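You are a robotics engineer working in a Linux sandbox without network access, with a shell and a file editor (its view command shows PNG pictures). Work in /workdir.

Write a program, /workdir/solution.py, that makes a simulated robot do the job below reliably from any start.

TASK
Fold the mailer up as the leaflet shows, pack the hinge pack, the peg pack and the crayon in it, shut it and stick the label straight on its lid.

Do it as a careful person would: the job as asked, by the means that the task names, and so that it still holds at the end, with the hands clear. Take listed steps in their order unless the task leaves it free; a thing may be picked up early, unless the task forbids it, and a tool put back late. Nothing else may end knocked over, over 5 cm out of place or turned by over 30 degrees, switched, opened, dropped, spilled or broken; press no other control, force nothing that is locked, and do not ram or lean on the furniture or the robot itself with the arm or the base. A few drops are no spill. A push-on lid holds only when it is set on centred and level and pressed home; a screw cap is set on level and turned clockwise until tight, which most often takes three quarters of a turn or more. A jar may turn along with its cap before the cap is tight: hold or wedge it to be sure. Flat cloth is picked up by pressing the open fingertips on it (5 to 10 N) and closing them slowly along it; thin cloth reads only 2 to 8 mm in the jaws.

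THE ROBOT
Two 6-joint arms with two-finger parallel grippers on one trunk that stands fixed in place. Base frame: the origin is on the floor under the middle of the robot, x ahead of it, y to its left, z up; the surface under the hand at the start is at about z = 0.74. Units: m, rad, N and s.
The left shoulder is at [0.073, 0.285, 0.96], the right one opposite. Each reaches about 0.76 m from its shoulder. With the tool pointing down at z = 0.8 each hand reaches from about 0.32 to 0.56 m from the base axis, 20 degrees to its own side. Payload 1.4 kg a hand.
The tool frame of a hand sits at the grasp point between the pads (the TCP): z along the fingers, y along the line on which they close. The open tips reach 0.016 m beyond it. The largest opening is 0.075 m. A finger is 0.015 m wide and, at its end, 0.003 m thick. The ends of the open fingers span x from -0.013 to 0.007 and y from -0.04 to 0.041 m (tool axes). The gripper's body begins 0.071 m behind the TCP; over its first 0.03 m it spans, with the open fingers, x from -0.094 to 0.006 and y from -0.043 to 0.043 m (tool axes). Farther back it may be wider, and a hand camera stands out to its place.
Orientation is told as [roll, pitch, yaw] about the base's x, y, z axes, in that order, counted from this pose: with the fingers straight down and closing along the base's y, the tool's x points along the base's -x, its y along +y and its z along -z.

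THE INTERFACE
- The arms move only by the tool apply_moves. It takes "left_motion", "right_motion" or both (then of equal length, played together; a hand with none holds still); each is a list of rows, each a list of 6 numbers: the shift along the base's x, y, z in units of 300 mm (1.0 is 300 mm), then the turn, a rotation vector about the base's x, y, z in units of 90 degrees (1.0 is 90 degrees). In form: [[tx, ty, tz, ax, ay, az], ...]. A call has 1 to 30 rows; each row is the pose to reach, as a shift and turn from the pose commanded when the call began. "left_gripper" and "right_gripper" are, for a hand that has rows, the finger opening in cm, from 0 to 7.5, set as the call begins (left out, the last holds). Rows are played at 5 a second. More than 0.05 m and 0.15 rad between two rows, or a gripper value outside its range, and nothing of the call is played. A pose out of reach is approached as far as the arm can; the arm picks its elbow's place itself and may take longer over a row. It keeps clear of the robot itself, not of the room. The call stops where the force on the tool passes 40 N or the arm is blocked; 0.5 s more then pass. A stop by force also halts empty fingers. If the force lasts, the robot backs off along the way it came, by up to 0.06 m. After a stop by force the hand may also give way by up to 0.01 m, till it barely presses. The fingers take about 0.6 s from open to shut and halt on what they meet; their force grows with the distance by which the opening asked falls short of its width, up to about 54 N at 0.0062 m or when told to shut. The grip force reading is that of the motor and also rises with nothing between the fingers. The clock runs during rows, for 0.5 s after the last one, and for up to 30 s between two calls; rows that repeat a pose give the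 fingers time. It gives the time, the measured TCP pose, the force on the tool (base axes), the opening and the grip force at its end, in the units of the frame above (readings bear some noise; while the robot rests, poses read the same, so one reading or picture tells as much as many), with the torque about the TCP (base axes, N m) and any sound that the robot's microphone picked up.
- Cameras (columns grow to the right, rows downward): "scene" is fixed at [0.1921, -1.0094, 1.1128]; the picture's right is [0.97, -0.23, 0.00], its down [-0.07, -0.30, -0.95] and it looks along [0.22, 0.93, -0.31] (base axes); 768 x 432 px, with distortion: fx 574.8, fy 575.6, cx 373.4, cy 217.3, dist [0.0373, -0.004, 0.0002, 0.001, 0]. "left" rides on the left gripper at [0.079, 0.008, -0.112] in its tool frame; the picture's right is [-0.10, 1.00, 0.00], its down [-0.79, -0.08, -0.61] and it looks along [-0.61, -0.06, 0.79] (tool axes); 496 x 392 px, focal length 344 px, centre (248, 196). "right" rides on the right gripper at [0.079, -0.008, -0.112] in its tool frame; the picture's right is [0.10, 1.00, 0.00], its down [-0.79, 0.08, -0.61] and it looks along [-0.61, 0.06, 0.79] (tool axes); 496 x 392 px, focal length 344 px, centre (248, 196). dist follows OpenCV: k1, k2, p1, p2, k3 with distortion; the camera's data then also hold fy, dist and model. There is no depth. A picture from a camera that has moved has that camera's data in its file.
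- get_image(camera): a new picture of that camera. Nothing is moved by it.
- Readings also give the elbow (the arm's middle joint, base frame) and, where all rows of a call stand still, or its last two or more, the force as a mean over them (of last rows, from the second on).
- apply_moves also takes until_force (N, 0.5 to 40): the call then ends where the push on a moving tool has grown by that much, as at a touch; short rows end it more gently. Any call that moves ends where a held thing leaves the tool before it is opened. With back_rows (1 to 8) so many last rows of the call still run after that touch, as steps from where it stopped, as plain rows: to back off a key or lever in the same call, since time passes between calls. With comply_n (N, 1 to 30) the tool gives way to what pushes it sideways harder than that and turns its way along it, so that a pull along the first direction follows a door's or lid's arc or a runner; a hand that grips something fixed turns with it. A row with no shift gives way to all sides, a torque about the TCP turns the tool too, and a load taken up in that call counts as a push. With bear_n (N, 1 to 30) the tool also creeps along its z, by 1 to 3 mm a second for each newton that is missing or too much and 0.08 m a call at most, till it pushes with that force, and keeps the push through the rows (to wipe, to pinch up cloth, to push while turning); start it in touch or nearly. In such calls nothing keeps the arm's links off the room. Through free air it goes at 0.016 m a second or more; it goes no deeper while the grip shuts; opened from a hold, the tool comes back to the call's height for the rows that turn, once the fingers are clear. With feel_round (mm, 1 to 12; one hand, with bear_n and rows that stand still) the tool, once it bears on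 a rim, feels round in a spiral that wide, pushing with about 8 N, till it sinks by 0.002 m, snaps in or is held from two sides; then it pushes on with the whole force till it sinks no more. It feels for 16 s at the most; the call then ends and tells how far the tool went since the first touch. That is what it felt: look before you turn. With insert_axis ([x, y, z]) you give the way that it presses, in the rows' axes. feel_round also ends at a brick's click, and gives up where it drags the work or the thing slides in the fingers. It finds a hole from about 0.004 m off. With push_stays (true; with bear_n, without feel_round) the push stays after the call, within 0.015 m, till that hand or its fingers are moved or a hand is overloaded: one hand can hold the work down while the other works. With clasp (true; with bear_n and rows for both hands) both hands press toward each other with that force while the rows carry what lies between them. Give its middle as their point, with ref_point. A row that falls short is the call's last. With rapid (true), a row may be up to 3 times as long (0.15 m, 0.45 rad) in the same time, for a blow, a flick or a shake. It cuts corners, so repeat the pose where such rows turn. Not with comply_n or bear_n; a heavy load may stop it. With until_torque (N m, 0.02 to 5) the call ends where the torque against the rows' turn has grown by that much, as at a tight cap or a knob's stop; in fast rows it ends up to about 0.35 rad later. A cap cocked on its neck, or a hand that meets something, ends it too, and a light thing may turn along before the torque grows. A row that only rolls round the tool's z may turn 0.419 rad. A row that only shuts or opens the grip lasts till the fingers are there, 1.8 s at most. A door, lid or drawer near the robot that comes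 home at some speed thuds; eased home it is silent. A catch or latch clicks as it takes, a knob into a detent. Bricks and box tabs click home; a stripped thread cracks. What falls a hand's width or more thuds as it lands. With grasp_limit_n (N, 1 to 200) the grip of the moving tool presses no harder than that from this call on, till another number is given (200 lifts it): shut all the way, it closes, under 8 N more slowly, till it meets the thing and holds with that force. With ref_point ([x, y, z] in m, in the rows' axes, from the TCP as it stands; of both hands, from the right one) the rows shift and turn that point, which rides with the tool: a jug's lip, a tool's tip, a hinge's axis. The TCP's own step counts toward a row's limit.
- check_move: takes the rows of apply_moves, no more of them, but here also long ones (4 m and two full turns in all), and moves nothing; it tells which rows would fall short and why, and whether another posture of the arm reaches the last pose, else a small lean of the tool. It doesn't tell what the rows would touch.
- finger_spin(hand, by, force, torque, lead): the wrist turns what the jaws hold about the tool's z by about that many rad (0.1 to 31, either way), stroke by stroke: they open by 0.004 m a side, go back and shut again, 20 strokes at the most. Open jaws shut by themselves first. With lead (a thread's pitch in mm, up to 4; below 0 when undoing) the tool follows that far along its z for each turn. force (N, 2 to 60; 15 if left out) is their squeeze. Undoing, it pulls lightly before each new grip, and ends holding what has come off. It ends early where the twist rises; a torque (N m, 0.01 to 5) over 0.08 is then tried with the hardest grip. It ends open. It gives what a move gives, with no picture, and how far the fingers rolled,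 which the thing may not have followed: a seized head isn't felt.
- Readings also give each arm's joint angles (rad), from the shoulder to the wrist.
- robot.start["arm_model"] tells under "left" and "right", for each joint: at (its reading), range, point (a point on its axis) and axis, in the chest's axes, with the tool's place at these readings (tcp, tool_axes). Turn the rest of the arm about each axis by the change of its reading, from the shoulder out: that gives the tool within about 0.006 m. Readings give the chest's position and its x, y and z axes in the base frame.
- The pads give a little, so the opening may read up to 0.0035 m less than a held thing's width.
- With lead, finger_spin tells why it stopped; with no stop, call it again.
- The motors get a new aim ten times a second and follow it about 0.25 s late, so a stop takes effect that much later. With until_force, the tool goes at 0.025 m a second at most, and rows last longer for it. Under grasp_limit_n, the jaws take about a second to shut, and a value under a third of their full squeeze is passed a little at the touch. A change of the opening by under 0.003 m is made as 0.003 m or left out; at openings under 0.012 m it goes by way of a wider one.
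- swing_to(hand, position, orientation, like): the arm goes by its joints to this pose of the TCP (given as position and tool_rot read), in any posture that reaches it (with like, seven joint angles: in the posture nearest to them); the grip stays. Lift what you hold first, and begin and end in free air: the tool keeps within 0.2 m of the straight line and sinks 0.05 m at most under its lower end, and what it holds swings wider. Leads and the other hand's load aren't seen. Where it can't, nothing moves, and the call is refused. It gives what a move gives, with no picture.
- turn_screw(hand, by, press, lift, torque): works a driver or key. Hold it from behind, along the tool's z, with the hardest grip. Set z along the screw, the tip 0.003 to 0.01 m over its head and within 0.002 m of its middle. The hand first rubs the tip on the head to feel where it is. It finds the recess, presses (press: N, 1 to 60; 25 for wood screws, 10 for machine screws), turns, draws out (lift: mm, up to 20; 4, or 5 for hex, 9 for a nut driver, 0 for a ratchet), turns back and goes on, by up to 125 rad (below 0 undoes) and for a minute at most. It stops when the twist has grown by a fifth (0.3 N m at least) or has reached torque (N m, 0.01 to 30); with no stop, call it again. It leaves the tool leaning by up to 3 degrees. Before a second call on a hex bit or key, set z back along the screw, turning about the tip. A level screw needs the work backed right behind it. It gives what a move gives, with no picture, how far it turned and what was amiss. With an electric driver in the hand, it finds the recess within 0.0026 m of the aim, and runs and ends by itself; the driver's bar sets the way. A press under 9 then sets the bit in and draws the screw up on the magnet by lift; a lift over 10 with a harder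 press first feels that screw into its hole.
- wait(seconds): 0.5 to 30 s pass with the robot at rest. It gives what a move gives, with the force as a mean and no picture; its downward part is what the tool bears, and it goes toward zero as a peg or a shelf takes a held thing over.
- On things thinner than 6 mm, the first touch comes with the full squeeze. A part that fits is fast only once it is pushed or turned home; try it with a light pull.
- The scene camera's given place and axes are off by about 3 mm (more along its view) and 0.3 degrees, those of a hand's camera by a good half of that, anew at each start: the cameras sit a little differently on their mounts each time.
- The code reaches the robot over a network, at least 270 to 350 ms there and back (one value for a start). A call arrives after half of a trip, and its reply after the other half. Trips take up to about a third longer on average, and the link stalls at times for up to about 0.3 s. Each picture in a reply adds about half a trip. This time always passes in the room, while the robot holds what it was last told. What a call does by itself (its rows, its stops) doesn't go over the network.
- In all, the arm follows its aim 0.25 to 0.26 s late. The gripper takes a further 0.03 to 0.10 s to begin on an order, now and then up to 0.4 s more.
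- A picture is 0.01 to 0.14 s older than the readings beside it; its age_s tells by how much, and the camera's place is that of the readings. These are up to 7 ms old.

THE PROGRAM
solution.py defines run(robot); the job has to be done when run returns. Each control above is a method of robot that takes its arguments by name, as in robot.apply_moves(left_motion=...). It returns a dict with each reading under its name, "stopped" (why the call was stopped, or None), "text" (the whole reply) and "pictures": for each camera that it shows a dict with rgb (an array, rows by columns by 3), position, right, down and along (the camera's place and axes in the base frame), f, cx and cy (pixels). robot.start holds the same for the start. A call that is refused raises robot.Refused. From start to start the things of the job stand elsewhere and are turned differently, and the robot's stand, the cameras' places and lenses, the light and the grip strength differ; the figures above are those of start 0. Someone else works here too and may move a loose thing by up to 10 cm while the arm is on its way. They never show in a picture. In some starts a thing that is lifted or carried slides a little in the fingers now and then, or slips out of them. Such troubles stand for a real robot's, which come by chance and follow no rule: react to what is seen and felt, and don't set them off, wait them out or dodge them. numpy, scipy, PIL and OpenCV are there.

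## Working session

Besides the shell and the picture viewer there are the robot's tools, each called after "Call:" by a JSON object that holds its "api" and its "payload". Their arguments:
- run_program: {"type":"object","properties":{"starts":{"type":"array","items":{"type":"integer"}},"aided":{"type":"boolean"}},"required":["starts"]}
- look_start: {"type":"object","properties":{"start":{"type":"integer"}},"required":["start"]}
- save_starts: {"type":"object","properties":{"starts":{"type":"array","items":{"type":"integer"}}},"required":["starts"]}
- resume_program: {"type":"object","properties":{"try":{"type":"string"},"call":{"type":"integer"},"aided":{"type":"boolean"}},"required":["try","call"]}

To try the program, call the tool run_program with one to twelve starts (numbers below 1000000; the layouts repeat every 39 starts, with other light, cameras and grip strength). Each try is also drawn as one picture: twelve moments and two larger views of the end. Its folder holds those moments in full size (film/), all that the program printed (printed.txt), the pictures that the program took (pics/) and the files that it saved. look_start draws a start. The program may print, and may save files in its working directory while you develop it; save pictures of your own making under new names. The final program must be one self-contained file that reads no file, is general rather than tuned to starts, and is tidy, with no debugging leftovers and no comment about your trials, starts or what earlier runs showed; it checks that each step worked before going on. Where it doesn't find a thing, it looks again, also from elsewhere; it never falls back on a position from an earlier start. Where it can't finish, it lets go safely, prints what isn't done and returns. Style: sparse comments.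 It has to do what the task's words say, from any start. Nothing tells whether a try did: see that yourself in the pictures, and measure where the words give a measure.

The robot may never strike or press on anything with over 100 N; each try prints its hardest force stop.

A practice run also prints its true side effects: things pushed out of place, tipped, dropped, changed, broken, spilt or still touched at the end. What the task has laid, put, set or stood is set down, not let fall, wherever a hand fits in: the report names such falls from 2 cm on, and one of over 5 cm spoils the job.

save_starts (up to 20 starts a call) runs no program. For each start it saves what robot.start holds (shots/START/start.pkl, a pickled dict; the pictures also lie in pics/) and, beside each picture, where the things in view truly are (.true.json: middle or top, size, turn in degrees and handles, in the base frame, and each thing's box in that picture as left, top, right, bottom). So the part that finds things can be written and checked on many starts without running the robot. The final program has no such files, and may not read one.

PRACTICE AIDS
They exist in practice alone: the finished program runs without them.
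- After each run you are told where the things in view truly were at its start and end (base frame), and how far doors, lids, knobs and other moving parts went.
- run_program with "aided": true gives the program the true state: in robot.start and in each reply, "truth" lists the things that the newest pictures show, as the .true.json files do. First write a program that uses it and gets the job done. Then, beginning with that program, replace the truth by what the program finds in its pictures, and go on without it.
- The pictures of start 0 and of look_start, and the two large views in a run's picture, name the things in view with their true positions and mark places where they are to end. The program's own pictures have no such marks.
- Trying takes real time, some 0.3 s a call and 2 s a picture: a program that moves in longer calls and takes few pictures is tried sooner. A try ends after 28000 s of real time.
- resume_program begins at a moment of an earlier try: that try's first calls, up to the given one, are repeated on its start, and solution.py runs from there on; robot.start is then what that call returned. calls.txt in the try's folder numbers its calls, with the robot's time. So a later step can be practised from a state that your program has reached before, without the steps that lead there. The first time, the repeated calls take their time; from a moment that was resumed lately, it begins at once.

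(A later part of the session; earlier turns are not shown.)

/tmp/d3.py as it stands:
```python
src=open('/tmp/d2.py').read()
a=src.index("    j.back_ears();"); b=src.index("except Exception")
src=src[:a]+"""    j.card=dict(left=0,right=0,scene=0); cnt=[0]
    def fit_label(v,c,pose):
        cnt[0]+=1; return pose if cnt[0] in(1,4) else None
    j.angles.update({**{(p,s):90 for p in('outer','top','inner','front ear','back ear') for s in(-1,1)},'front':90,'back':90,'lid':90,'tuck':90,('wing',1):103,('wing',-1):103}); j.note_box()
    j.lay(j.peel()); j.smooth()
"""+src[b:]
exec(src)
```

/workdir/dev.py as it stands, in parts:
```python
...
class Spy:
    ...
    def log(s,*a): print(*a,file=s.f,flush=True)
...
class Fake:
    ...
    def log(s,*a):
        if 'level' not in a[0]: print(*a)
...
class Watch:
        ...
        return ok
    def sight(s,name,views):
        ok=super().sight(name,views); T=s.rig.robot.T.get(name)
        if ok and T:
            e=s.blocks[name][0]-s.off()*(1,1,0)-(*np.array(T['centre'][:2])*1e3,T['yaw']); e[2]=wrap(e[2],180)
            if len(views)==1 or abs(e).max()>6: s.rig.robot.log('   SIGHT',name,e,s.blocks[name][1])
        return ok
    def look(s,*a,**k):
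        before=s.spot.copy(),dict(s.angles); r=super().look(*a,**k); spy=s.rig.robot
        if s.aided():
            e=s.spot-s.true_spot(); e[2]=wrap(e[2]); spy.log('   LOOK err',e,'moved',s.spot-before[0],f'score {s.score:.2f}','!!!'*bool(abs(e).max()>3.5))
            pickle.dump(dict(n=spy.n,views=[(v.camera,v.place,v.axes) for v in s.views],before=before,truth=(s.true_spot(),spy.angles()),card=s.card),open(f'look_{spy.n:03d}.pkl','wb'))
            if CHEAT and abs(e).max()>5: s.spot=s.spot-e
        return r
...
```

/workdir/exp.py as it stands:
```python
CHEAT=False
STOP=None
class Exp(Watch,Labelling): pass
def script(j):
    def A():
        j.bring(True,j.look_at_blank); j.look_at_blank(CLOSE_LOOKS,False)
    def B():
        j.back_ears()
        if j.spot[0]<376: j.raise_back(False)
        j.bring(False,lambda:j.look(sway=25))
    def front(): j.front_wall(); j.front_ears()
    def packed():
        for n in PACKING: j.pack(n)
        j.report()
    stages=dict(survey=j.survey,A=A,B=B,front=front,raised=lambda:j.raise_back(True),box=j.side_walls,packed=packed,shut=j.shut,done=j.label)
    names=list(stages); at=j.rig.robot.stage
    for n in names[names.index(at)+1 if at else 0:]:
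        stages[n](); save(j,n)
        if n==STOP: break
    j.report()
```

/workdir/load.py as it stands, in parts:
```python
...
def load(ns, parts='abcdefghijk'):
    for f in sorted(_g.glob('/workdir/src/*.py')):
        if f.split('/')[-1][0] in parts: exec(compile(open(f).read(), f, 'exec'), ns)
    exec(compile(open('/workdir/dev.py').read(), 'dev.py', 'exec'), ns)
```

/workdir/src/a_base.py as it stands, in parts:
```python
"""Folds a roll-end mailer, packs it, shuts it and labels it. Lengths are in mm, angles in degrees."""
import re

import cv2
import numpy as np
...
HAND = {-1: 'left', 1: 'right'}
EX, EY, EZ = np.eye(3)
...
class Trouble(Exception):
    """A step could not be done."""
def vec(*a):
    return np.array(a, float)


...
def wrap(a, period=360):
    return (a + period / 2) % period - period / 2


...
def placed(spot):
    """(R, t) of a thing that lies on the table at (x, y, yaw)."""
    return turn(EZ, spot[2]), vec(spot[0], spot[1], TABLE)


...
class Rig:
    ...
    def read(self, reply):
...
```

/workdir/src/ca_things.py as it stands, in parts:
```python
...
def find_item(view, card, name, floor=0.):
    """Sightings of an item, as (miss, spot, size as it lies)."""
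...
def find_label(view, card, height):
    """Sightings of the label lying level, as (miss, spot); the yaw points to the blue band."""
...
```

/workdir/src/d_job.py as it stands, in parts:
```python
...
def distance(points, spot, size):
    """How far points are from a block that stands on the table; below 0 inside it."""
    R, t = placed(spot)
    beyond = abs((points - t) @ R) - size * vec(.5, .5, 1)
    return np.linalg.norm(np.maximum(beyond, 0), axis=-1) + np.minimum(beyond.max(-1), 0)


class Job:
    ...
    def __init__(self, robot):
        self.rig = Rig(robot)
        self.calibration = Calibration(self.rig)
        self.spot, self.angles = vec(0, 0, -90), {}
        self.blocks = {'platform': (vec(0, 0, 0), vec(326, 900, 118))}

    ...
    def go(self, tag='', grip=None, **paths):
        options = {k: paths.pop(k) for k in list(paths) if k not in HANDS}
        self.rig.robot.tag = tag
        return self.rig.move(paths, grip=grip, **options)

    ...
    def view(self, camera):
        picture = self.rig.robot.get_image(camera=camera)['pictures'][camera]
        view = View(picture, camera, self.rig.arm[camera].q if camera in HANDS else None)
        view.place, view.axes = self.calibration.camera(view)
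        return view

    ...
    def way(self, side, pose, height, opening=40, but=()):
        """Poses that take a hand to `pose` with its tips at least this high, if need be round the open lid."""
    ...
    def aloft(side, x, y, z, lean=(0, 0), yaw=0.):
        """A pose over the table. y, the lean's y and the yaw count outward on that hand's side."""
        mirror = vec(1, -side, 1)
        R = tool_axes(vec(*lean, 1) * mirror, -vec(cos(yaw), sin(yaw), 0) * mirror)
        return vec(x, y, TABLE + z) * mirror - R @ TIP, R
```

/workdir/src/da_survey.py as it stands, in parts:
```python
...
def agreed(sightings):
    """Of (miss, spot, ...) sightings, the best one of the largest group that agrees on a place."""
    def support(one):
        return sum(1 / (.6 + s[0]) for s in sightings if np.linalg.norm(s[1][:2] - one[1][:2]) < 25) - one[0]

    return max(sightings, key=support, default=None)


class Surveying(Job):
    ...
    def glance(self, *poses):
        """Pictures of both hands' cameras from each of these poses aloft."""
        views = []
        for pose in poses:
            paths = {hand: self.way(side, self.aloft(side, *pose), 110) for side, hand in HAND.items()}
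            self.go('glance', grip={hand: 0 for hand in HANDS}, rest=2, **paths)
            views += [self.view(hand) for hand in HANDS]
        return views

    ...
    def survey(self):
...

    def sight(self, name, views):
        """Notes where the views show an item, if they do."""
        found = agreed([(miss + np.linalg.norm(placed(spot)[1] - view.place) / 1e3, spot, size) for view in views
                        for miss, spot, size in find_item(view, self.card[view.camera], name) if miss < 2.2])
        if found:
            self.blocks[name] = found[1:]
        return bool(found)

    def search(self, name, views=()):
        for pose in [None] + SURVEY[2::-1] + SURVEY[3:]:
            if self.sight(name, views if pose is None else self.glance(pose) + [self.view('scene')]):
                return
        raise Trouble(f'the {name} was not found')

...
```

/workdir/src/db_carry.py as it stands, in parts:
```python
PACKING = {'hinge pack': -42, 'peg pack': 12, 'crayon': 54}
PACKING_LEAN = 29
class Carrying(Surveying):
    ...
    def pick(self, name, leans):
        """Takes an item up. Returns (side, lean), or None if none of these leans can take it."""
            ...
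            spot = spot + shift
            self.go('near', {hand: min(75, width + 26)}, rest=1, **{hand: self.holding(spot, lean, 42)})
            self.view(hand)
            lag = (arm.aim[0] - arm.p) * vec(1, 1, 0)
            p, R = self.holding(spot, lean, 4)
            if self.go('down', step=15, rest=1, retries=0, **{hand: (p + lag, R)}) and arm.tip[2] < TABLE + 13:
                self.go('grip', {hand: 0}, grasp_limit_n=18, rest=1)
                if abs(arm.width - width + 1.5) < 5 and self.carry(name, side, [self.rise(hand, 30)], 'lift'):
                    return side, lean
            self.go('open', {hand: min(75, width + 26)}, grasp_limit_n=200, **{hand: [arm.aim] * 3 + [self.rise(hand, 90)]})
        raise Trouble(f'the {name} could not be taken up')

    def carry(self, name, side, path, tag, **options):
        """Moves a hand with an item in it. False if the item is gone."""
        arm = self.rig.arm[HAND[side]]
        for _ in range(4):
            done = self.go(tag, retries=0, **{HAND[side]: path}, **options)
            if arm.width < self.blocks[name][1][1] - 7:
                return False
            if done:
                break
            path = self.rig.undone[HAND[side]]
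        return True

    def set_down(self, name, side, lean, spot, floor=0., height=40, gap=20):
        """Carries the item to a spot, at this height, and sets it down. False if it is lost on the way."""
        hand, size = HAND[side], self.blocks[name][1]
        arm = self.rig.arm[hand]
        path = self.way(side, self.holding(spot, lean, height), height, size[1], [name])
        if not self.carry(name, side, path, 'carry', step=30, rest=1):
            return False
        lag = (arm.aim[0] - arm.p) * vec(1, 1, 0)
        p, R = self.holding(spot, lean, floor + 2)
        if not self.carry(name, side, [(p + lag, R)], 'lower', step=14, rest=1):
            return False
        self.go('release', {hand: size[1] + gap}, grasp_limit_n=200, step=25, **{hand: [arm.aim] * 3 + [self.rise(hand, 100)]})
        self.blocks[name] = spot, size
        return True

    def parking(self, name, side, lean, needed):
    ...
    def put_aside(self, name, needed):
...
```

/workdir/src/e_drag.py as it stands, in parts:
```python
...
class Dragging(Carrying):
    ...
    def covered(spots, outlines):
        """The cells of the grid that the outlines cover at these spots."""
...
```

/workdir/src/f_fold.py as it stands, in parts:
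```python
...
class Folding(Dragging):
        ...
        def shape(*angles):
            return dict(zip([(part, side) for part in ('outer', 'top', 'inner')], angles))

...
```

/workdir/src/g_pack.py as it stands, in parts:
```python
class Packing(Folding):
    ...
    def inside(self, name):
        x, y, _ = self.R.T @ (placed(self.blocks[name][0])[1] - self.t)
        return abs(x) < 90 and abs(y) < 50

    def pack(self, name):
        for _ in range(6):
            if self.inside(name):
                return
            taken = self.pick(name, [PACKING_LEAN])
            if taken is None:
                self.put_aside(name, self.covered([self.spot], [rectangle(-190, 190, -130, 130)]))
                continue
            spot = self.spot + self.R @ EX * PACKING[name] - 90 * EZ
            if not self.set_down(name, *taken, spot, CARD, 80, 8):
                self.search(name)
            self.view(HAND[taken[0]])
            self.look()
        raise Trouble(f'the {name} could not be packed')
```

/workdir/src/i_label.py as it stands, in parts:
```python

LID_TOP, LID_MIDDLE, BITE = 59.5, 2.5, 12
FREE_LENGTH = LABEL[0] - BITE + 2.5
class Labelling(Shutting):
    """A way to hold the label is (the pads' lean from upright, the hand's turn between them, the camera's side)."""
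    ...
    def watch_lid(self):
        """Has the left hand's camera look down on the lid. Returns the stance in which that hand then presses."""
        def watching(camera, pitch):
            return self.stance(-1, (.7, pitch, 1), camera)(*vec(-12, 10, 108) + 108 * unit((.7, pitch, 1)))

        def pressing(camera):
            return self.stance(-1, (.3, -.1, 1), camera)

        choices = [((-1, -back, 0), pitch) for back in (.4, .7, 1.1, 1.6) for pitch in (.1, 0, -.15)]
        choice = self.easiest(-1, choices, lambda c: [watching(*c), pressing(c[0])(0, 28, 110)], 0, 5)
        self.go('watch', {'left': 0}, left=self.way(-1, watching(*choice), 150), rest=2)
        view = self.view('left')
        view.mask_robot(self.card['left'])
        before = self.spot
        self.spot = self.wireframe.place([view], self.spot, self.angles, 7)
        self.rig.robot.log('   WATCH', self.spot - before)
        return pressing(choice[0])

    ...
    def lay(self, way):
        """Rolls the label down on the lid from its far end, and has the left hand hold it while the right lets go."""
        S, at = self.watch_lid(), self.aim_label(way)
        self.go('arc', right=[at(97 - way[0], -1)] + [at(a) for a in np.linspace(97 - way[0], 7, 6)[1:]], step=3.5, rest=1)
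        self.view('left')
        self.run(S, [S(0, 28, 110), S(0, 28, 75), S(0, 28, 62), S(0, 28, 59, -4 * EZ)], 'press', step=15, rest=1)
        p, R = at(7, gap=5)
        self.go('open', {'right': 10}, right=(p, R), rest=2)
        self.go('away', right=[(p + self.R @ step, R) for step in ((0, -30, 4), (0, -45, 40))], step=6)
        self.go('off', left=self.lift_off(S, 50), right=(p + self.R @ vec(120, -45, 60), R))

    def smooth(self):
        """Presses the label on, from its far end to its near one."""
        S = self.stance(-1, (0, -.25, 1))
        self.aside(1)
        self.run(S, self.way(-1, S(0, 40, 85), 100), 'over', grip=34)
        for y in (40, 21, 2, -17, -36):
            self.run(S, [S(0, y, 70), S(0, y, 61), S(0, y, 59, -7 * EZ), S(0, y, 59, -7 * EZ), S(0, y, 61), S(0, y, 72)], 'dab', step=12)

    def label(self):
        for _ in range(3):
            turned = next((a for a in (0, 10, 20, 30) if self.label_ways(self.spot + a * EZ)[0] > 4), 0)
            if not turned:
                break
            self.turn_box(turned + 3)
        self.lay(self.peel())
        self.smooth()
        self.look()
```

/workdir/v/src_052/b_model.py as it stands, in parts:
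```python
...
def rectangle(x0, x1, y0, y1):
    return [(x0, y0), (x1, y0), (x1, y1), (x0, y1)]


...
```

Call:
{"api": "resume_program", "payload": {"try": "059_start25", "call": 321, "aided": true}}

```text
start 25: the program ran to its end; ended at 879 s after 35 calls; force stops 0; side effects: none; picture: runs/062_start25/film.png
truly, at the start (base frame, m): mailer middle [0.401, -0.025, 0.741], turned -102.0 degrees; hinge pack middle [0.4, 0.317, 0.75], turned -66.0 degrees; mailer inside top [0.405, -0.026, 0.743], turned -102.0 degrees; peg pack middle [0.509, 0.283, 0.749], turned 38.0 degrees; crayon middle [0.332, -0.349, 0.749], turned -53.0 degrees; label middle [0.552, -0.335, 0.815], turned -100.0 degrees; mailer right wall top middle [0.368, -0.182, 0.741], turned to 0.0 degrees (shut 90.0, open 0.0); mailer right inner wall middle [0.361, -0.213, 0.741], turned to 0.0 degrees (shut 90.0, open 0.0); mailer left front ear middle [0.346, 0.108, 0.741], turned to -0.0 degrees (shut 90.0, open 0.0); mailer right outer wall middle [0.375, -0.15, 0.741], turned to -0.0 degrees (shut 90.0, open 0.0); mailer right back ear middle [0.456, -0.158, 0.741], turned to 0.0 degrees (shut 90.0, open 0.0); mailer right front ear middle [0.297, -0.124, 0.741], turned to -0.0 degrees (shut 90.0, open 0.0); mailer left outer wall middle [0.428, 0.099, 0.741], turned to -0.0 degrees (shut 90.0, open 0.0); mailer left wall top middle [0.435, 0.131, 0.741], turned to 0.0 degrees (shut 90.0, open 0.0); mailer front wall middle [0.32, -0.008, 0.741], turned to 0.0 degrees (shut 90.0, open 0.0); mailer left inner wall middle [0.441, 0.162, 0.741], turned to 0.0 degrees (shut 90.0, open 0.0)
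truly, at the end (base frame, m): label middle [0.416, 0.0, 0.799], turned -84.0 degrees; mailer left wall top middle [0.401, 0.093, 0.8], turned to 86.2 degrees (shut 90.0, open 0.0); mailer right wall top middle [0.421, -0.096, 0.8], turned to 84.0 degrees (shut 90.0, open 0.0); mailer left outer wall middle [0.401, 0.096, 0.771], turned to 89.5 degrees (shut 90.0, open 0.0); mailer left inner wall middle [0.402, 0.089, 0.771], turned to 93.1 degrees (shut 90.0, open 0.0); mailer right outer wall middle [0.421, -0.1, 0.771], turned to 89.5 degrees (shut 90.0, open 0.0); mailer left lid wing middle [0.403, 0.08, 0.777], turned to 103.3 degrees (shut 90.0, open 0.0); mailer right inner wall middle [0.42, -0.093, 0.772], turned to 95.3 degrees (shut 90.0, open 0.0); mailer right lid wing middle [0.42, -0.083, 0.776], turned to 102.8 degrees (shut 90.0, open 0.0); mailer lid middle [0.411, -0.002, 0.797], turned to 91.4 degrees (shut 90.0, open 0.0); mailer front wall middle [0.357, -0.007, 0.77], turned to 89.3 degrees (shut 90.0, open 0.0); mailer tuck flap middle [0.36, -0.007, 0.769], turned to 88.1 degrees (shut 90.0, open 0.0); mailer back wall middle [0.464, 0.004, 0.771], turned to 91.1 degrees (shut 90.0, open 0.0); label feeder middle [0.59, -0.342, 0.777], turned -100.0 degrees
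truly, parts that move: mailer right wall top turns from 90 (shut) to 0 (open) degrees: 0 at the start, 0 to 84 on the way, 84 at the end; mailer right inner wall turns from 90 (shut) to 0 (open) degrees: 0 at the start, 0 to 95.3 on the way, 95.3 at the end; mailer left front ear turns from 90 (shut) to 0 (open) degrees: -0 at the start, -0 to -0 on the way, -0 at the end; mailer right outer wall turns from 90 (shut) to 0 (open) degrees: -0 at the start, -0 to 89.5 on the way, 89.5 at the end; mailer right back ear turns from 90 (shut) to 0 (open) degrees: 0 at the start, 0 to 0 on the way, 0 at the end; mailer right front ear turns from 90 (shut) to 0 (open) degrees: -0 at the start, -0 to -0 on the way, -0 at the end; mailer left outer wall turns from 90 (shut) to 0 (open) degrees: -0 at the start, -0 to 89.5 on the way, 89.5 at the end; mailer left wall top turns from 90 (shut) to 0 (open) degrees: 0 at the start, 0 to 86.2 on the way, 86.2 at the end
(np.float64(0.0), '059_start25', 'shut')
```

```bash
cd /workdir && tail -n +14 runs/062_start25/log.txt | cut -c1-150 | grep -v dab; python /tmp/lb.py 062_start25 333,335,337,339
```

```text
331 img scene 
   choice ((-1, -0.4, 0), 0.1) 10
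332 watch t822 L(-52,20,197) d(-2,1,1) F(-0,-1,0) g0  
333 img left 
   WATCH [-1.8 -2.3 -0.3]
334 carry t827 R(1,-13,130) d(1,-0,1) F(0,0,1) g0  
335 img left 
   AIM [ 6.  -3.9 21.6] [-1.  -1.5 -0.4]
336 aim t830 R(-4,-9,121) d(2,-1,1) F(2,-0,-0) g0  
337 img left 
   AIM [ 1.4 -1.  12.3] [ 0.2 -1.6 -0.3]
338 aim t832 R(-5,-8,121) d(1,-0,1) F(0,-0,1) g0  
339 img left 
   AIM [-0.  -0.5 11.1] [ 0.6 -0.7 -0.3]
340 arc t837 R(-8,-23,71) d(-1,3,6) F(-0,0,2) g0  
341 img left 
342 press t842 L(-1,28,63) d(10,10,23) F(-1,-2,7) g0  
343 open t843 R(-7,-21,73) d(-0,3,5) F(0,0,1) g10  
344 away t847 R(-7,-68,105) d(-0,1,-3) F(0,0,-1) g10  
345 off t849 L(-1,27,110) d(1,-1,-3) F(-1,0,-1) g0 R(114,-69,128) d(0,-1,-0) F(-1,-0,-1) g10  
346 aside t853 R(312,-161,169) d(0,-1,-1) F(-1,-0,-1) g10  
347 over t857 L(1,41,89) d(1,1,4) F(2,3,0) g34  
353 look t877 L(-194,-68,169) d(1,2,-1) F(1,0,-0) g0 R(195,-70,171) d(-0,-0,1) F(-1,-1,-0) g0  
354 img left 
355 img right 
356 img scene 
   LOOK err [ 0.7  0.1 -0.2] moved [1.6 3.  0.3] score 1.67 
== done at call 356, real 231s
   CHECK hinge(-43,-0,13) y-90 t0 peg p(10,-3,12) y89 t0 crayo(57,-3,12) y-89 t0 label(-0,5,59) y0 t3
[419.2  -0.6 -83.9] [417.4  -3.5 -84.3] [7.5 0.3 0.2]
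true [  7.    9.3 106. ] 42 -84.0
7822 680
7631 667
335 [  5.8   9.5 110.3] far [ 6.1 43.7 81.1] [-1.1 -1.5 -0.3]
true [ 2.4 12.8 97. ] 42 -84.0
7288 605
7046 594
337 [  1.3  12.3 101. ] far [ 1.5 46.6 71.8] [ 0.1 -1.6 -0.2]
true [ 0.5 14.  97. ] 41 -84.0
7229 605
7069 600
339 [ -0.2  13.4 100.3] far [ 0.  47.1 70.6] [ 0.5 -0.7 -0.3]
```

View /workdir/v/m.png

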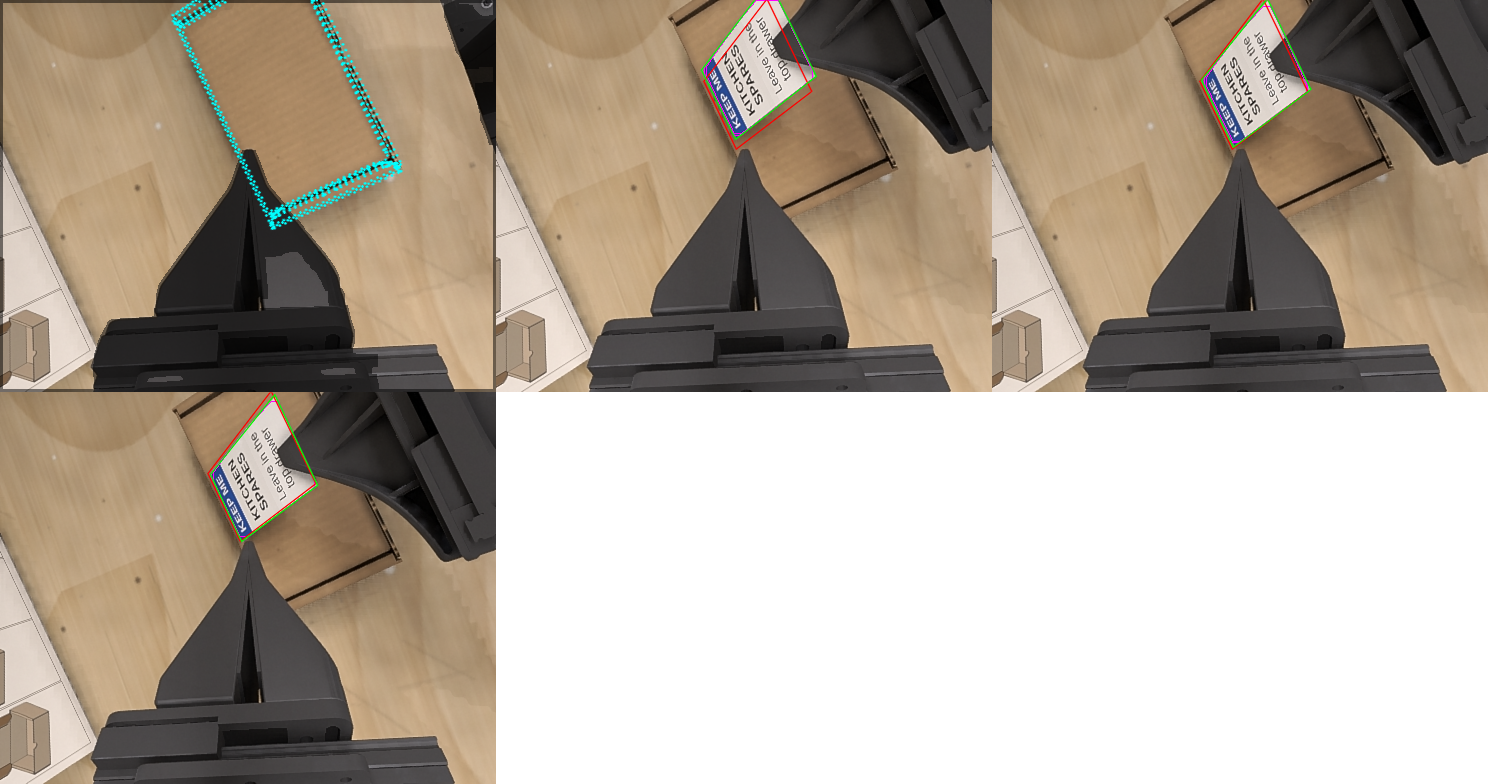

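```bash
cd /workdir && ls runs/062_start25/film/ && python - <<'EOF'
import cv2,pickle,numpy as np
a=cv2.imread('runs/062_start25/film.png'); print(a.shape)
cv2.imwrite('v/m.png',a[a.shape[0]*1//2:])
for n in (354,355,356):
    import glob
    d=pickle.load(open(glob.glob(f'runs/062_start25/p{n}_*.pkl')[0],'rb')); print(d['T']['label'],d['T']['mailer lid'])
EOF
```

```text
00_792s.png
01_792s.png
02_792s.png
03_792s.png
04_817s.png
05_817s.png
06_861s.png
07_861s.png
08_878s.png
09_878s.png
10_879s.png
11_879s.png
(1000, 1280, 3)
{'name': 'label', 'centre': [0.416, 0.0, 0.799], 'size': [0.06, 0.09, 0.0], 'yaw': -84.0, 'tilt': 3, 'foot_top_z': [0.797, 0.801]} {'name': 'mailer lid', 'centre': [0.411, -0.002, 0.797], 'moves': 'turns', 'axis': [0.1, -0.99, 0.0], 'pivot': [0.464, 0.004, 0.799], 'now': 91.4, 'shut_open': [90.0, 0.0]}
{'name': 'label', 'centre': [0.416, 0.0, 0.799], 'size': [0.06, 0.09, 0.0], 'yaw': -84.0, 'tilt': 3, 'foot_top_z': [0.797, 0.801]} {'name': 'mailer lid', 'centre': [0.411, -0.002, 0.797], 'moves': 'turns', 'axis': [0.1, -0.99, 0.0], 'pivot': [0.464, 0.004, 0.799], 'now': 91.4, 'shut_open': [90.0, 0.0]}
{'name': 'label', 'centre': [0.416, 0.0, 0.799], 'size': [0.06, 0.09, 0.0], 'yaw': -84.0, 'tilt': 3, 'foot_top_z': [0.797, 0.801]} {'name': 'mailer lid', 'centre': [0.411, -0.002, 0.797], 'moves': 'turns', 'axis': [0.1, -0.99, 0.0], 'pivot': [0.464, 0.004, 0.799], 'now': 91.4, 'shut_open': [90.0, 0.0]}
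```

View /workdir/v/m.png

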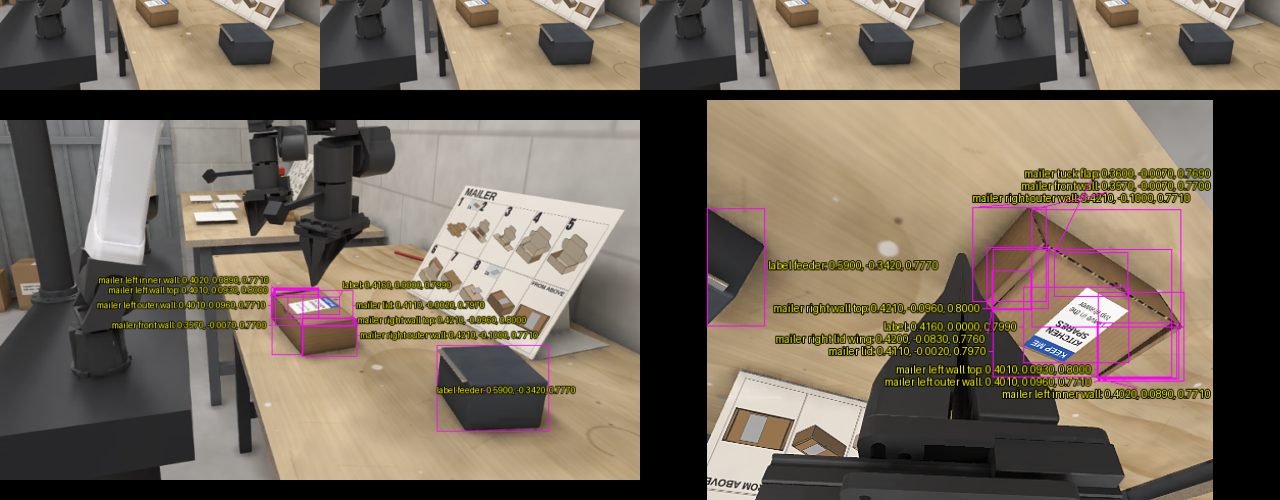

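```bash
cd /workdir && nproc && python - <<'EOF'
p='src/i_label.py'; s=open(p).read()
s=s.replace("LID_TOP, LID_MIDDLE, BITE = 59.5, 2.5, 12","LID_TOP, LID_MIDDLE, BITE = 59.5, -1., 12")
s=s.replace("""        self.view('left')
        self.run(S, [S(0, 28, 110)""","""        self.run(S, [S(0, 28, 110)""")
s=s.replace("""        self.smooth()
        self.look()
""","""        self.smooth()
        self.look()
        found = agreed([s for view in self.views for s in find_label(view, self.card[view.camera], LID_TOP) if s[0] < 3])
        if found is None:
            raise Trouble('the label is not seen on the lid')
        (x, y, _), yaw = self.R.T @ (placed(found[1])[1] - self.t), wrap(found[1][2] - self.spot[2] - 90)
        print(f'The label lies {np.hypot(x, y):.0f} mm from the middle of the lid, turned by {abs(yaw):.0f} degrees.')
        if np.hypot(x, y) > 15 or abs(yaw) > 8:
            raise Trouble('the label is not straight on the lid')
""")
open(p,'w').write(s)

p='src/g_pack.py'; s=open(p).read()
a=s.index('    def pack(self')
s=s[:a]+'''    def berth(self, name):
        """The (spot, floor) for an item in the box: beside those that are in, else on top of them."""
        others = [self.blocks[other] for other in SIZES if other != name and self.inside(other)]
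        length, width, _ = self.blocks[name][1] / 2
        footprint = np.array([(x, y, 1) for x in np.linspace(-width, width, 5) for y in np.linspace(-length, length, 9)])

        def gap(x):
            return min([8] + [distance((footprint + x * EX) @ self.R.T + self.t, *other).min() for other in others])

        x = max(np.arange(width - 76, 77 - width), key=lambda x: gap(x) - abs(x - PACKING[name]) / 20)
        floor = CARD if gap(x) > 3 else CARD + max(size[2] for _, size in others)
        return self.spot + self.R @ EX * x - 90 * EZ, floor

    def pack(self, name):
        for _ in range(7):
            taken = self.pick(name, [PACKING_LEAN])
            if taken is None:
                self.put_aside(name, self.covered([self.spot], [rectangle(-190, 190, -130, 130)]))
                continue
            arrived = self.set_down(name, *taken, *self.berth(name), 80, 8)
            views = [self.view(HAND[taken[0]])]
            self.look()
            if arrived:
                self.sight(name, views + self.views, 40)
            else:
                self.search(name, views + self.views)
            if self.inside(name):
                return
        raise Trouble(f'the {name} could not be packed')
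'''
open(p,'w').write(s)

p='src/da_survey.py'; s=open(p).read()
s=s.replace('''    def sight(self, name, views):
        """Notes where the views show an item, if they do."""
        found = agreed([(miss + np.linalg.norm(placed(spot)[1] - view.place) / 1e3, spot, size) for view in views
                        for miss, spot, size in find_item(view, self.card[view.camera], name) if miss < 2.2])
''','''    def sight(self, name, views, within=None):
        """Notes where the views show an item, if they do, and if need be only so near to its last spot."""
        found = agreed([(miss + np.linalg.norm(placed(spot)[1] - view.place) / 1e3, spot, size) for view in views
                        for miss, spot, size in find_item(view, self.card[view.camera], name)
                        if miss < 2.2 and (within is None or np.linalg.norm((spot - self.blocks[name][0])[:2]) < within)])
''')
open(p,'w').write(s)

p='src/db_carry.py'; s=open(p).read()
s=s.replace("""            self.view(hand)
            lag =""","""            lag =""")
s=s.replace("""                    return side, lean
""","""                    self.load = name, side, lean, spot
                    return side, lean
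""")
s=s.replace("""            if arm.width < self.blocks[name][1][1] - 7:
                return False
""","""            if arm.width < self.blocks[name][1][1] - 7:
                self.load = None
                return False
""")
s=s.replace("""        self.blocks[name] = spot, size
        return True
""","""        self.blocks[name], self.load = (spot, size), None
        return True
""")
open(p,'w').write(s)

p='src/d_job.py'; s=open(p).read()
s=s.replace("self.spot, self.angles = vec(0, 0, -90), {}","self.spot, self.angles, self.load = vec(0, 0, -90), {}, None")
open(p,'w').write(s)

p='dev.py'; s=open(p).read()
s=s.replace("""    def sight(s,name,views):
        ok=super().sight(name,views);""","""    def sight(s,name,views,within=None):
        ok=super().sight(name,views,within)
        if within and not ok: s.rig.robot.log('   UNSEEN',name)
        pass;""")
s=s.replace("if len(views)==1 or abs(e).max()>6:","if len(views)==1 or within or abs(e).max()>6:")
open(p,'w').write(s)
open('src/l_main.py','w').write('''

def withdraw(job):
    """Sets down what is carried, lets go of the mailer and takes both hands up and away."""
    if job.load:
        job.set_down(*job.load)
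    for hand, arm in job.rig.arm.items():
        p, R = arm.p, arm.R
        job.go('', {hand: min(75, arm.width + 16)}, grasp_limit_n=200, step=20, **{hand: [(p, R)] * 3 + [(p - 50 * R[:, 2], R)]})
    job.go('', **{hand: job.way(side, job.aloft(side, 290, 330, 170), 120) for side, hand in HAND.items()})


def run(robot):
    job = Labelling(robot)
    steps = [('fold the mailer', job.fold_up)] + [(f'pack the {name}', partial(job.pack, name)) for name in PACKING] + [
        ('shut the mailer', job.shut), ('stick the label on', job.label)]
    try:
        job.survey()
        while steps:
            steps[0][1]()
            del steps[0]
        print('The mailer is folded, packed, shut and labelled.')
    except (Trouble, robot.Refused) as trouble:
        print(f'Stopped, as {trouble}. Not done: {", ".join(name for name, _ in steps)}.')
        withdraw(job)
''')
p='src/a_base.py'; s=open(p).read()
s=s.replace("import re\n","import re\nfrom functools import partial\n")
open(p,'w').write(s)
EOF
cp solution.py v/loader.py
grep -n "robot.log\|robot.tag\|hasattr\|self.score" src/*.py | cut -c1-140
```

```text
2
src/cb_track.py:64:            found = spots[self.scores(views, spots, angles, 4. if sway > 12 else 2. if sway > 4 else .7).argmax()]
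src/cb_track.py:72:            return self.scores(views, [spot], {**angles, name: a}, width)[0]
src/d_job.py:64:        self.rig.robot.tag = tag
src/d_job.py:68:        self.rig.robot.tag = tag
src/d_job.py:83:        self.rig.robot.log('   choice', choice, round(self.ease(side, poses(choice), opening)))
src/da_survey.py:42:        self.rig.robot.log('   sights', ''.join(s[0].camera[0] for s in sights), 'of', len(views))
src/db_carry.py:40:            self.rig.robot.log('   grasp', name, round(ease), side, spot, lean)
src/e_drag.py:91:        self.rig.robot.log('   stroke', route[0], end, 'goal', route[-1], [t[[0, -1], :2].ravel() for t in tracks.values()]
src/f_fold.py:24:                self.score = self.wireframe.scores(self.views, *fit, .7, mean=True)[0]
src/f_fold.py:25:                if self.score > least:
src/f_fold.py:55:        self.rig.robot.log('   way', way)
src/f_fold.py:71:            self.rig.robot.log('   level', level, centre)
src/f_fold.py:72:            if 2 < centre < 30 or hasattr(self, 'dry'):
src/f_fold.py:143:            self.rig.robot.log('   reached', lever, np.degrees(np.arctan2(lever[2], lever @ out)))
src/f_fold.py:144:            if np.degrees(np.arctan2(lever[2], lever @ out)) > angle - 16 or hasattr(self, 'dry'):
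src/f_fold.py:225:        self.rig.robot.log('   FOLLOW', self.rig.arm[other].tip - held)
src/f_fold.py:373:            self.rig.robot.log('   clicks', self.rig.clicks - clicks)
src/i_label.py:82:            self.rig.robot.log('   way', _, way, put)
src/i_label.py:91:            self.rig.robot.log('   shift', shift)
src/i_label.py:116:        self.rig.robot.log('   WATCH', self.spot - before)
src/i_label.py:138:            self.rig.robot.log('   AIM', self.R.T @ (tip - far), np.degrees(logm(axes.T @ seen[1])))
```

```bash
cd /workdir && cat > build.py <<'EOF'
import glob,re
s=''.join(open(f).read() for f in sorted(glob.glob('/workdir/src/*.py')))
s='\n'.join(l for l in s.split('\n') if 'robot.log(' not in l and '# dev' not in l)
s=s.replace(" or hasattr(self, 'dry')","").replace("self.rig.robot.tag = tag","self.last_move = tag")
open('/workdir/v/final.py','w').write(s)
compile(s,'final','exec'); print(len(s.split('\n')),'lines')
EOF
python build.py; python /tmp/d3.py 411 0 -84; cat exp.py | head -3
```

```text
1958 lines
19 dab t58 l:41 l.tip-/L=3 l.tip+/L=3
CHEAT=False
STOP=None
class Exp(Watch,Labelling): pass
```

Call:
{"api": "run_program", "payload": {"starts": [1,2,3,5,10,13,14,15,17,19,20,21], "aided": true}}

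```text
start 1: the simulator could not run this start; take another

start 2: the program did not end by itself; ended at 35 s after 26 calls; force stops 0; side effects: none; picture: runs/063_start2/film.png
truly, at the start (base frame, m): mailer middle [0.389, -0.03, 0.741], turned -104.0 degrees; hinge pack middle [0.38, 0.305, 0.75], turned 112.0 degrees; mailer inside top [0.393, -0.031, 0.743], turned -104.0 degrees; peg pack middle [0.476, 0.317, 0.749], turned -131.0 degrees; crayon middle [0.445, -0.416, 0.749], turned -100.0 degrees; label middle [0.551, -0.255, 0.815], turned -122.0 degrees; mailer left front ear middle [0.338, 0.105, 0.741], turned to -0.0 degrees (shut 90.0, open 0.0); mailer left outer wall middle [0.419, 0.094, 0.741], turned to -0.0 degrees (shut 90.0, open 0.0); mailer left wall top middle [0.427, 0.126, 0.741], turned to 0.0 degrees (shut 90.0, open 0.0); mailer front wall middle [0.309, -0.01, 0.741], turned to 0.0 degrees (shut 90.0, open 0.0); mailer left inner wall middle [0.435, 0.156, 0.741], turned to 0.0 degrees (shut 90.0, open 0.0); mailer right front ear middle [0.281, -0.125, 0.741], turned to -0.0 degrees (shut 90.0, open 0.0); mailer right outer wall middle [0.359, -0.153, 0.741], turned to -0.0 degrees (shut 90.0, open 0.0); mailer right wall top middle [0.351, -0.185, 0.741], turned to 0.0 degrees (shut 90.0, open 0.0); mailer right inner wall middle [0.343, -0.216, 0.741], turned to 0.0 degrees (shut 90.0, open 0.0); mailer left back ear middle [0.496, 0.066, 0.741], turned to 0.0 degrees (shut 90.0, open 0.0)
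truly, at the end (base frame, m): mailer middle [0.389, -0.03, 0.741], turned -104.0 degrees; hinge pack middle [0.38, 0.305, 0.75], turned 112.0 degrees; mailer inside top [0.393, -0.031, 0.743], turned -104.0 degrees; peg pack middle [0.476, 0.317, 0.749], turned -131.0 degrees; crayon middle [0.445, -0.416, 0.749], turned -100.0 degrees; label middle [0.551, -0.255, 0.815], turned -122.0 degrees; mailer right front ear middle [0.281, -0.125, 0.741], turned to -0.0 degrees (shut 90.0, open 0.0); mailer right outer wall middle [0.359, -0.153, 0.741], turned to -0.0 degrees (shut 90.0, open 0.0); mailer left front ear middle [0.338, 0.105, 0.741], turned to -0.0 degrees (shut 90.0, open 0.0); mailer right wall top middle [0.351, -0.185, 0.741], turned to 0.0 degrees (shut 90.0, open 0.0); mailer right inner wall middle [0.343, -0.216, 0.741], turned to 0.0 degrees (shut 90.0, open 0.0); mailer left wall top middle [0.427, 0.126, 0.741], turned to 0.0 degrees (shut 90.0, open 0.0); mailer left outer wall middle [0.419, 0.094, 0.741], turned to -0.0 degrees (shut 90.0, open 0.0); mailer left inner wall middle [0.435, 0.156, 0.741], turned to 0.0 degrees (shut 90.0, open 0.0); mailer right back ear middle [0.44, -0.164, 0.741], turned to 0.0 degrees (shut 90.0, open 0.0); mailer front wall middle [0.309, -0.01, 0.741], turned to 0.0 degrees (shut 90.0, open 0.0)
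truly, parts that move: mailer left front ear turns from 90 (shut) to 0 (open) degrees: -0 at the start, -0 to -0 on the way, -0 at the end; mailer left outer wall turns from 90 (shut) to 0 (open) degrees: -0 at the start, -0 to -0 on the way, -0 at the end; mailer left wall top turns from 90 (shut) to 0 (open) degrees: 0 at the start, 0 to 0 on the way, 0 at the end; mailer front wall turns from 90 (shut) to 0 (open) degrees: 0 at the start, 0 to 0 on the way, 0 at the end; mailer left inner wall turns from 90 (shut) to 0 (open) degrees: 0 at the start, 0 to 0 on the way, 0 at the end; mailer right front ear turns from 90 (shut) to 0 (open) degrees: -0 at the start, -0 to -0 on the way, -0 at the end; mailer right outer wall turns from 90 (shut) to 0 (open) degrees: -0 at the start, -0 to -0 on the way, -0 at the end; mailer right wall top turns from 90 (shut) to 0 (open) degrees: 0 at the start, 0 to 0 on the way, 0 at the end

start 3: the simulator could not run this start; take another

start 5: the program did not end by itself; ended at 35 s after 26 calls; force stops 0; side effects: none; picture: runs/063_start5/film.png
truly, at the start (base frame, m): mailer middle [0.423, 0.102, 0.741], turned 120.0 degrees; hinge pack middle [0.304, 0.351, 0.75], turned 9.0 degrees; mailer inside top [0.419, 0.1, 0.743], turned 120.0 degrees; peg pack middle [0.472, 0.333, 0.749], turned 91.0 degrees; crayon middle [0.268, -0.304, 0.749], turned -29.0 degrees; label middle [0.434, -0.289, 0.815], turned -82.0 degrees; mailer left lid wing middle [0.335, -0.075, 0.741], turned to 0.0 degrees (shut 90.0, open 0.0); mailer left back ear middle [0.412, -0.042, 0.741], turned to 0.0 degrees (shut 90.0, open 0.0); mailer lid middle [0.281, 0.019, 0.741], turned to -0.0 degrees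 (shut 90.0, open 0.0); mailer tuck flap middle [0.214, -0.02, 0.741], turned to -0.0 degrees (shut 90.0, open 0.0); mailer back wall middle [0.351, 0.06, 0.741], turned to -0.0 degrees (shut 90.0, open 0.0); mailer right back ear middle [0.293, 0.163, 0.741], turned to 0.0 degrees (shut 90.0, open 0.0); mailer right outer wall middle [0.359, 0.212, 0.741], turned to -0.0 degrees (shut 90.0, open 0.0); mailer right lid wing middle [0.226, 0.112, 0.741], turned to 0.0 degrees (shut 90.0, open 0.0); mailer right wall top middle [0.342, 0.24, 0.741], turned to 0.0 degrees (shut 90.0, open 0.0); mailer left outer wall middle [0.487, -0.008, 0.741], turned to -0.0 degrees (shut 90.0, open 0.0)
truly, at the end (base frame, m): mailer middle [0.423, 0.102, 0.741], turned 120.0 degrees; hinge pack middle [0.304, 0.351, 0.75], turned 9.0 degrees; mailer inside top [0.419, 0.1, 0.743], turned 120.0 degrees; peg pack middle [0.472, 0.333, 0.749], turned 91.0 degrees; crayon middle [0.268, -0.304, 0.749], turned -29.0 degrees; label middle [0.434, -0.289, 0.815], turned -82.0 degrees; mailer right back ear middle [0.293, 0.163, 0.741], turned to 0.0 degrees (shut 90.0, open 0.0); mailer right outer wall middle [0.359, 0.212, 0.741], turned to -0.0 degrees (shut 90.0, open 0.0); mailer left lid wing middle [0.335, -0.075, 0.741], turned to 0.0 degrees (shut 90.0, open 0.0); mailer right wall top middle [0.342, 0.24, 0.741], turned to 0.0 degrees (shut 90.0, open 0.0); mailer right lid wing middle [0.226, 0.112, 0.741], turned to 0.0 degrees (shut 90.0, open 0.0); mailer back wall middle [0.351, 0.06, 0.741], turned to -0.0 degrees (shut 90.0, open 0.0); mailer right inner wall middle [0.326, 0.268, 0.741], turned to 0.0 degrees (shut 90.0, open 0.0); mailer lid middle [0.281, 0.019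, 0.741], turned to -0.0 degrees (shut 90.0, open 0.0); mailer right front ear middle [0.434, 0.246, 0.741], turned to -0.0 degrees (shut 90.0, open 0.0); mailer left back ear middle [0.412, -0.042, 0.741], turned to 0.0 degrees (shut 90.0, open 0.0)
truly, parts that move: mailer left lid wing turns from 90 (shut) to 0 (open) degrees: 0 at the start, 0 to 0 on the way, 0 at the end; mailer left back ear turns from 90 (shut) to 0 (open) degrees: 0 at the start, 0 to 0 on the way, 0 at the end; mailer lid turns from 90 (shut) to 0 (open) degrees: -0 at the start, -0 to -0 on the way, -0 at the end; mailer tuck flap turns from 90 (shut) to 0 (open) degrees: -0 at the start, -0 to -0 on the way, -0 at the end; mailer back wall turns from 90 (shut) to 0 (open) degrees: -0 at the start, -0 to -0 on the way, -0 at the end; mailer right back ear turns from 90 (shut) to 0 (open) degrees: 0 at the start, 0 to 0 on the way, 0 at the end; mailer right outer wall turns from 90 (shut) to 0 (open) degrees: -0 at the start, -0 to -0 on the way, -0 at the end; mailer right lid wing turns from 90 (shut) to 0 (open) degrees: 0 at the start, 0 to 0 on the way, 0 at the end

start 10: the simulator could not run this start; take another

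start 13: the simulator could not run this start; take another

start 14: the simulator could not run this start; take another

start 15: the simulator could not run this start; take another

start 17: the program did not end by itself; ended at 34 s after 26 calls; force stops 0; side effects: none; picture: runs/063_start17/film.png
truly, at the start (base frame, m): mailer middle [0.446, 0.004, 0.741], turned -105.0 degrees; hinge pack middle [0.426, 0.274, 0.75], turned -18.0 degrees; mailer inside top [0.45, 0.003, 0.743], turned -105.0 degrees; peg pack middle [0.4, 0.37, 0.749], turned 104.0 degrees; crayon middle [0.347, -0.35, 0.749], turned 40.0 degrees; label middle [0.458, -0.352, 0.815], turned -121.0 degrees; mailer right inner wall middle [0.398, -0.182, 0.741], turned to 0.0 degrees (shut 90.0, open 0.0); mailer right wall top middle [0.406, -0.151, 0.741], turned to 0.0 degrees (shut 90.0, open 0.0); mailer right outer wall middle [0.414, -0.12, 0.741], turned to -0.0 degrees (shut 90.0, open 0.0); mailer right front ear middle [0.337, -0.091, 0.741], turned to -0.0 degrees (shut 90.0, open 0.0); mailer right back ear middle [0.495, -0.132, 0.741], turned to 0.0 degrees (shut 90.0, open 0.0); mailer left front ear middle [0.397, 0.139, 0.741], turned to -0.0 degrees (shut 90.0, open 0.0); mailer front wall middle [0.366, 0.025, 0.741], turned to 0.0 degrees (shut 90.0, open 0.0); label feeder middle [0.49, -0.372, 0.777], turned -121.0 degrees; mailer right lid wing middle [0.579, -0.143, 0.741], turned to 0.0 degrees (shut 90.0, open 0.0); mailer back wall middle [0.527, -0.018, 0.741], turned to -0.0 degrees (shut 90.0, open 0.0)
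truly, at the end (base frame, m): mailer middle [0.446, 0.004, 0.741], turned -105.0 degrees; hinge pack middle [0.426, 0.274, 0.75], turned -18.0 degrees; mailer inside top [0.45, 0.003, 0.743], turned -105.0 degrees; peg pack middle [0.4, 0.37, 0.749], turned 104.0 degrees; crayon middle [0.347, -0.35, 0.749], turned 40.0 degrees; label middle [0.458, -0.352, 0.815], turned -121.0 degrees; mailer right front ear middle [0.337, -0.091, 0.741], turned to -0.0 degrees (shut 90.0, open 0.0); mailer left front ear middle [0.397, 0.139, 0.741], turned to -0.0 degrees (shut 90.0, open 0.0); mailer right inner wall middle [0.398, -0.182, 0.741], turned to 0.0 degrees (shut 90.0, open 0.0); mailer right wall top middle [0.406, -0.151, 0.741], turned to 0.0 degrees (shut 90.0, open 0.0); mailer right outer wall middle [0.414, -0.12, 0.741], turned to -0.0 degrees (shut 90.0, open 0.0); mailer front wall middle [0.366, 0.025, 0.741], turned to 0.0 degrees (shut 90.0, open 0.0); mailer left outer wall middle [0.479, 0.127, 0.741], turned to -0.0 degrees (shut 90.0, open 0.0); mailer left wall top middle [0.487, 0.158, 0.741], turned to 0.0 degrees (shut 90.0, open 0.0); mailer right back ear middle [0.495, -0.132, 0.741], turned to 0.0 degrees (shut 90.0, open 0.0); mailer left inner wall middle [0.495, 0.189, 0.741], turned to 0.0 degrees (shut 90.0, open 0.0)
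truly, parts that move: mailer right inner wall turns from 90 (shut) to 0 (open) degrees: 0 at the start, 0 to 0 on the way, 0 at the end; mailer right wall top turns from 90 (shut) to 0 (open) degrees: 0 at the start, 0 to 0 on the way, 0 at the end; mailer right outer wall turns from 90 (shut) to 0 (open) degrees: -0 at the start, -0 to -0 on the way, -0 at the end; mailer right front ear turns from 90 (shut) to 0 (open) degrees: -0 at the start, -0 to -0 on the way, -0 at the end; mailer right back ear turns from 90 (shut) to 0 (open) degrees: 0 at the start, 0 to 0 on the way, 0 at the end; mailer left front ear turns from 90 (shut) to 0 (open) degrees: -0 at the start, -0 to -0 on the way, -0 at the end; mailer front wall turns from 90 (shut) to 0 (open) degrees: 0 at the start, 0 to 0 on the way, 0 at the end; mailer right lid wing turns from 90 (shut) to 0 (open) degrees: 0 at the start, 0 to 0 on the way, 0 at the end

start 19: the simulator could not run this start; take another

start 20: the simulator could not run this start; take another

start 21: the program did not end by itself; ended at 34 s after 26 calls; force stops 0; side effects: none; picture: runs/063_start21/film.png
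truly, at the start (base frame, m): mailer middle [0.427, -0.021, 0.741], turned -28.0 degrees; hinge pack middle [0.332, 0.305, 0.75], turned -2.0 degrees; mailer inside top [0.429, -0.018, 0.743], turned -28.0 degrees; peg pack middle [0.432, 0.337, 0.749], turned -117.0 degrees; crayon middle [0.566, -0.281, 0.749], turned 35.0 degrees; label middle [0.382, -0.409, 0.815], turned -71.0 degrees; mailer left lid wing middle [0.41, 0.175, 0.741], turned to 0.0 degrees (shut 90.0, open 0.0); mailer left back ear middle [0.361, 0.107, 0.741], turned to 0.0 degrees (shut 90.0, open 0.0); mailer front wall middle [0.388, -0.094, 0.741], turned to 0.0 degrees (shut 90.0, open 0.0); mailer left wall top middle [0.286, 0.055, 0.741], turned to -0.0 degrees (shut 90.0, open 0.0); mailer left outer wall middle [0.315, 0.039, 0.741], turned to -0.0 degrees (shut 90.0, open 0.0); mailer left inner wall middle [0.258, 0.07, 0.741], turned to -0.0 degrees (shut 90.0, open 0.0); mailer lid middle [0.505, 0.124, 0.741], turned to -0.0 degrees (shut 90.0, open 0.0); mailer right front ear middle [0.493, -0.149, 0.741], turned to -0.0 degrees (shut 90.0, open 0.0); mailer back wall middle [0.466, 0.052, 0.741], turned to -0.0 degrees (shut 90.0, open 0.0); mailer left front ear middle [0.284, -0.037, 0.741], turned to -0.0 degrees (shut 90.0, open 0.0)
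truly, at the end (base frame, m): mailer middle [0.427, -0.021, 0.741], turned -28.0 degrees; hinge pack middle [0.332, 0.305, 0.75], turned -2.0 degrees; mailer inside top [0.429, -0.018, 0.743], turned -28.0 degrees; peg pack middle [0.432, 0.337, 0.749], turned -117.0 degrees; crayon middle [0.566, -0.281, 0.749], turned 35.0 degrees; label middle [0.382, -0.409, 0.815], turned -71.0 degrees; mailer left back ear middle [0.361, 0.107, 0.741], turned to 0.0 degrees (shut 90.0, open 0.0); mailer front wall middle [0.388, -0.094, 0.741], turned to 0.0 degrees (shut 90.0, open 0.0); mailer left lid wing middle [0.41, 0.175, 0.741], turned to 0.0 degrees (shut 90.0, open 0.0); mailer left inner wall middle [0.258, 0.07, 0.741], turned to -0.0 degrees (shut 90.0, open 0.0); mailer left wall top middle [0.286, 0.055, 0.741], turned to -0.0 degrees (shut 90.0, open 0.0); mailer left outer wall middle [0.315, 0.039, 0.741], turned to -0.0 degrees (shut 90.0, open 0.0); mailer left front ear middle [0.284, -0.037, 0.741], turned to -0.0 degrees (shut 90.0, open 0.0); mailer right front ear middle [0.493, -0.149, 0.741], turned to -0.0 degrees (shut 90.0, open 0.0); mailer back wall middle [0.466, 0.052, 0.741], turned to -0.0 degrees (shut 90.0, open 0.0); mailer lid middle [0.505, 0.124, 0.741], turned to -0.0 degrees (shut 90.0, open 0.0)
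truly, parts that move: mailer left lid wing turns from 90 (shut) to 0 (open) degrees: 0 at the start, 0 to 0 on the way, 0 at the end; mailer left back ear turns from 90 (shut) to 0 (open) degrees: 0 at the start, 0 to 0 on the way, 0 at the end; mailer front wall turns from 90 (shut) to 0 (open) degrees: 0 at the start, 0 to 0 on the way, 0 at the end; mailer left wall top turns from 90 (shut) to 0 (open) degrees: -0 at the start, -0 to -0 on the way, -0 at the end; mailer left outer wall turns from 90 (shut) to 0 (open) degrees: -0 at the start, -0 to -0 on the way, -0 at the end; mailer left inner wall turns from 90 (shut) to 0 (open) degrees: -0 at the start, -0 to -0 on the way, -0 at the end; mailer lid turns from 90 (shut) to 0 (open) degrees: -0 at the start, -0 to -0 on the way, -0 at the end; mailer right front ear turns from 90 (shut) to 0 (open) degrees: -0 at the start, -0 to -0 on the way, -0 at the end
```

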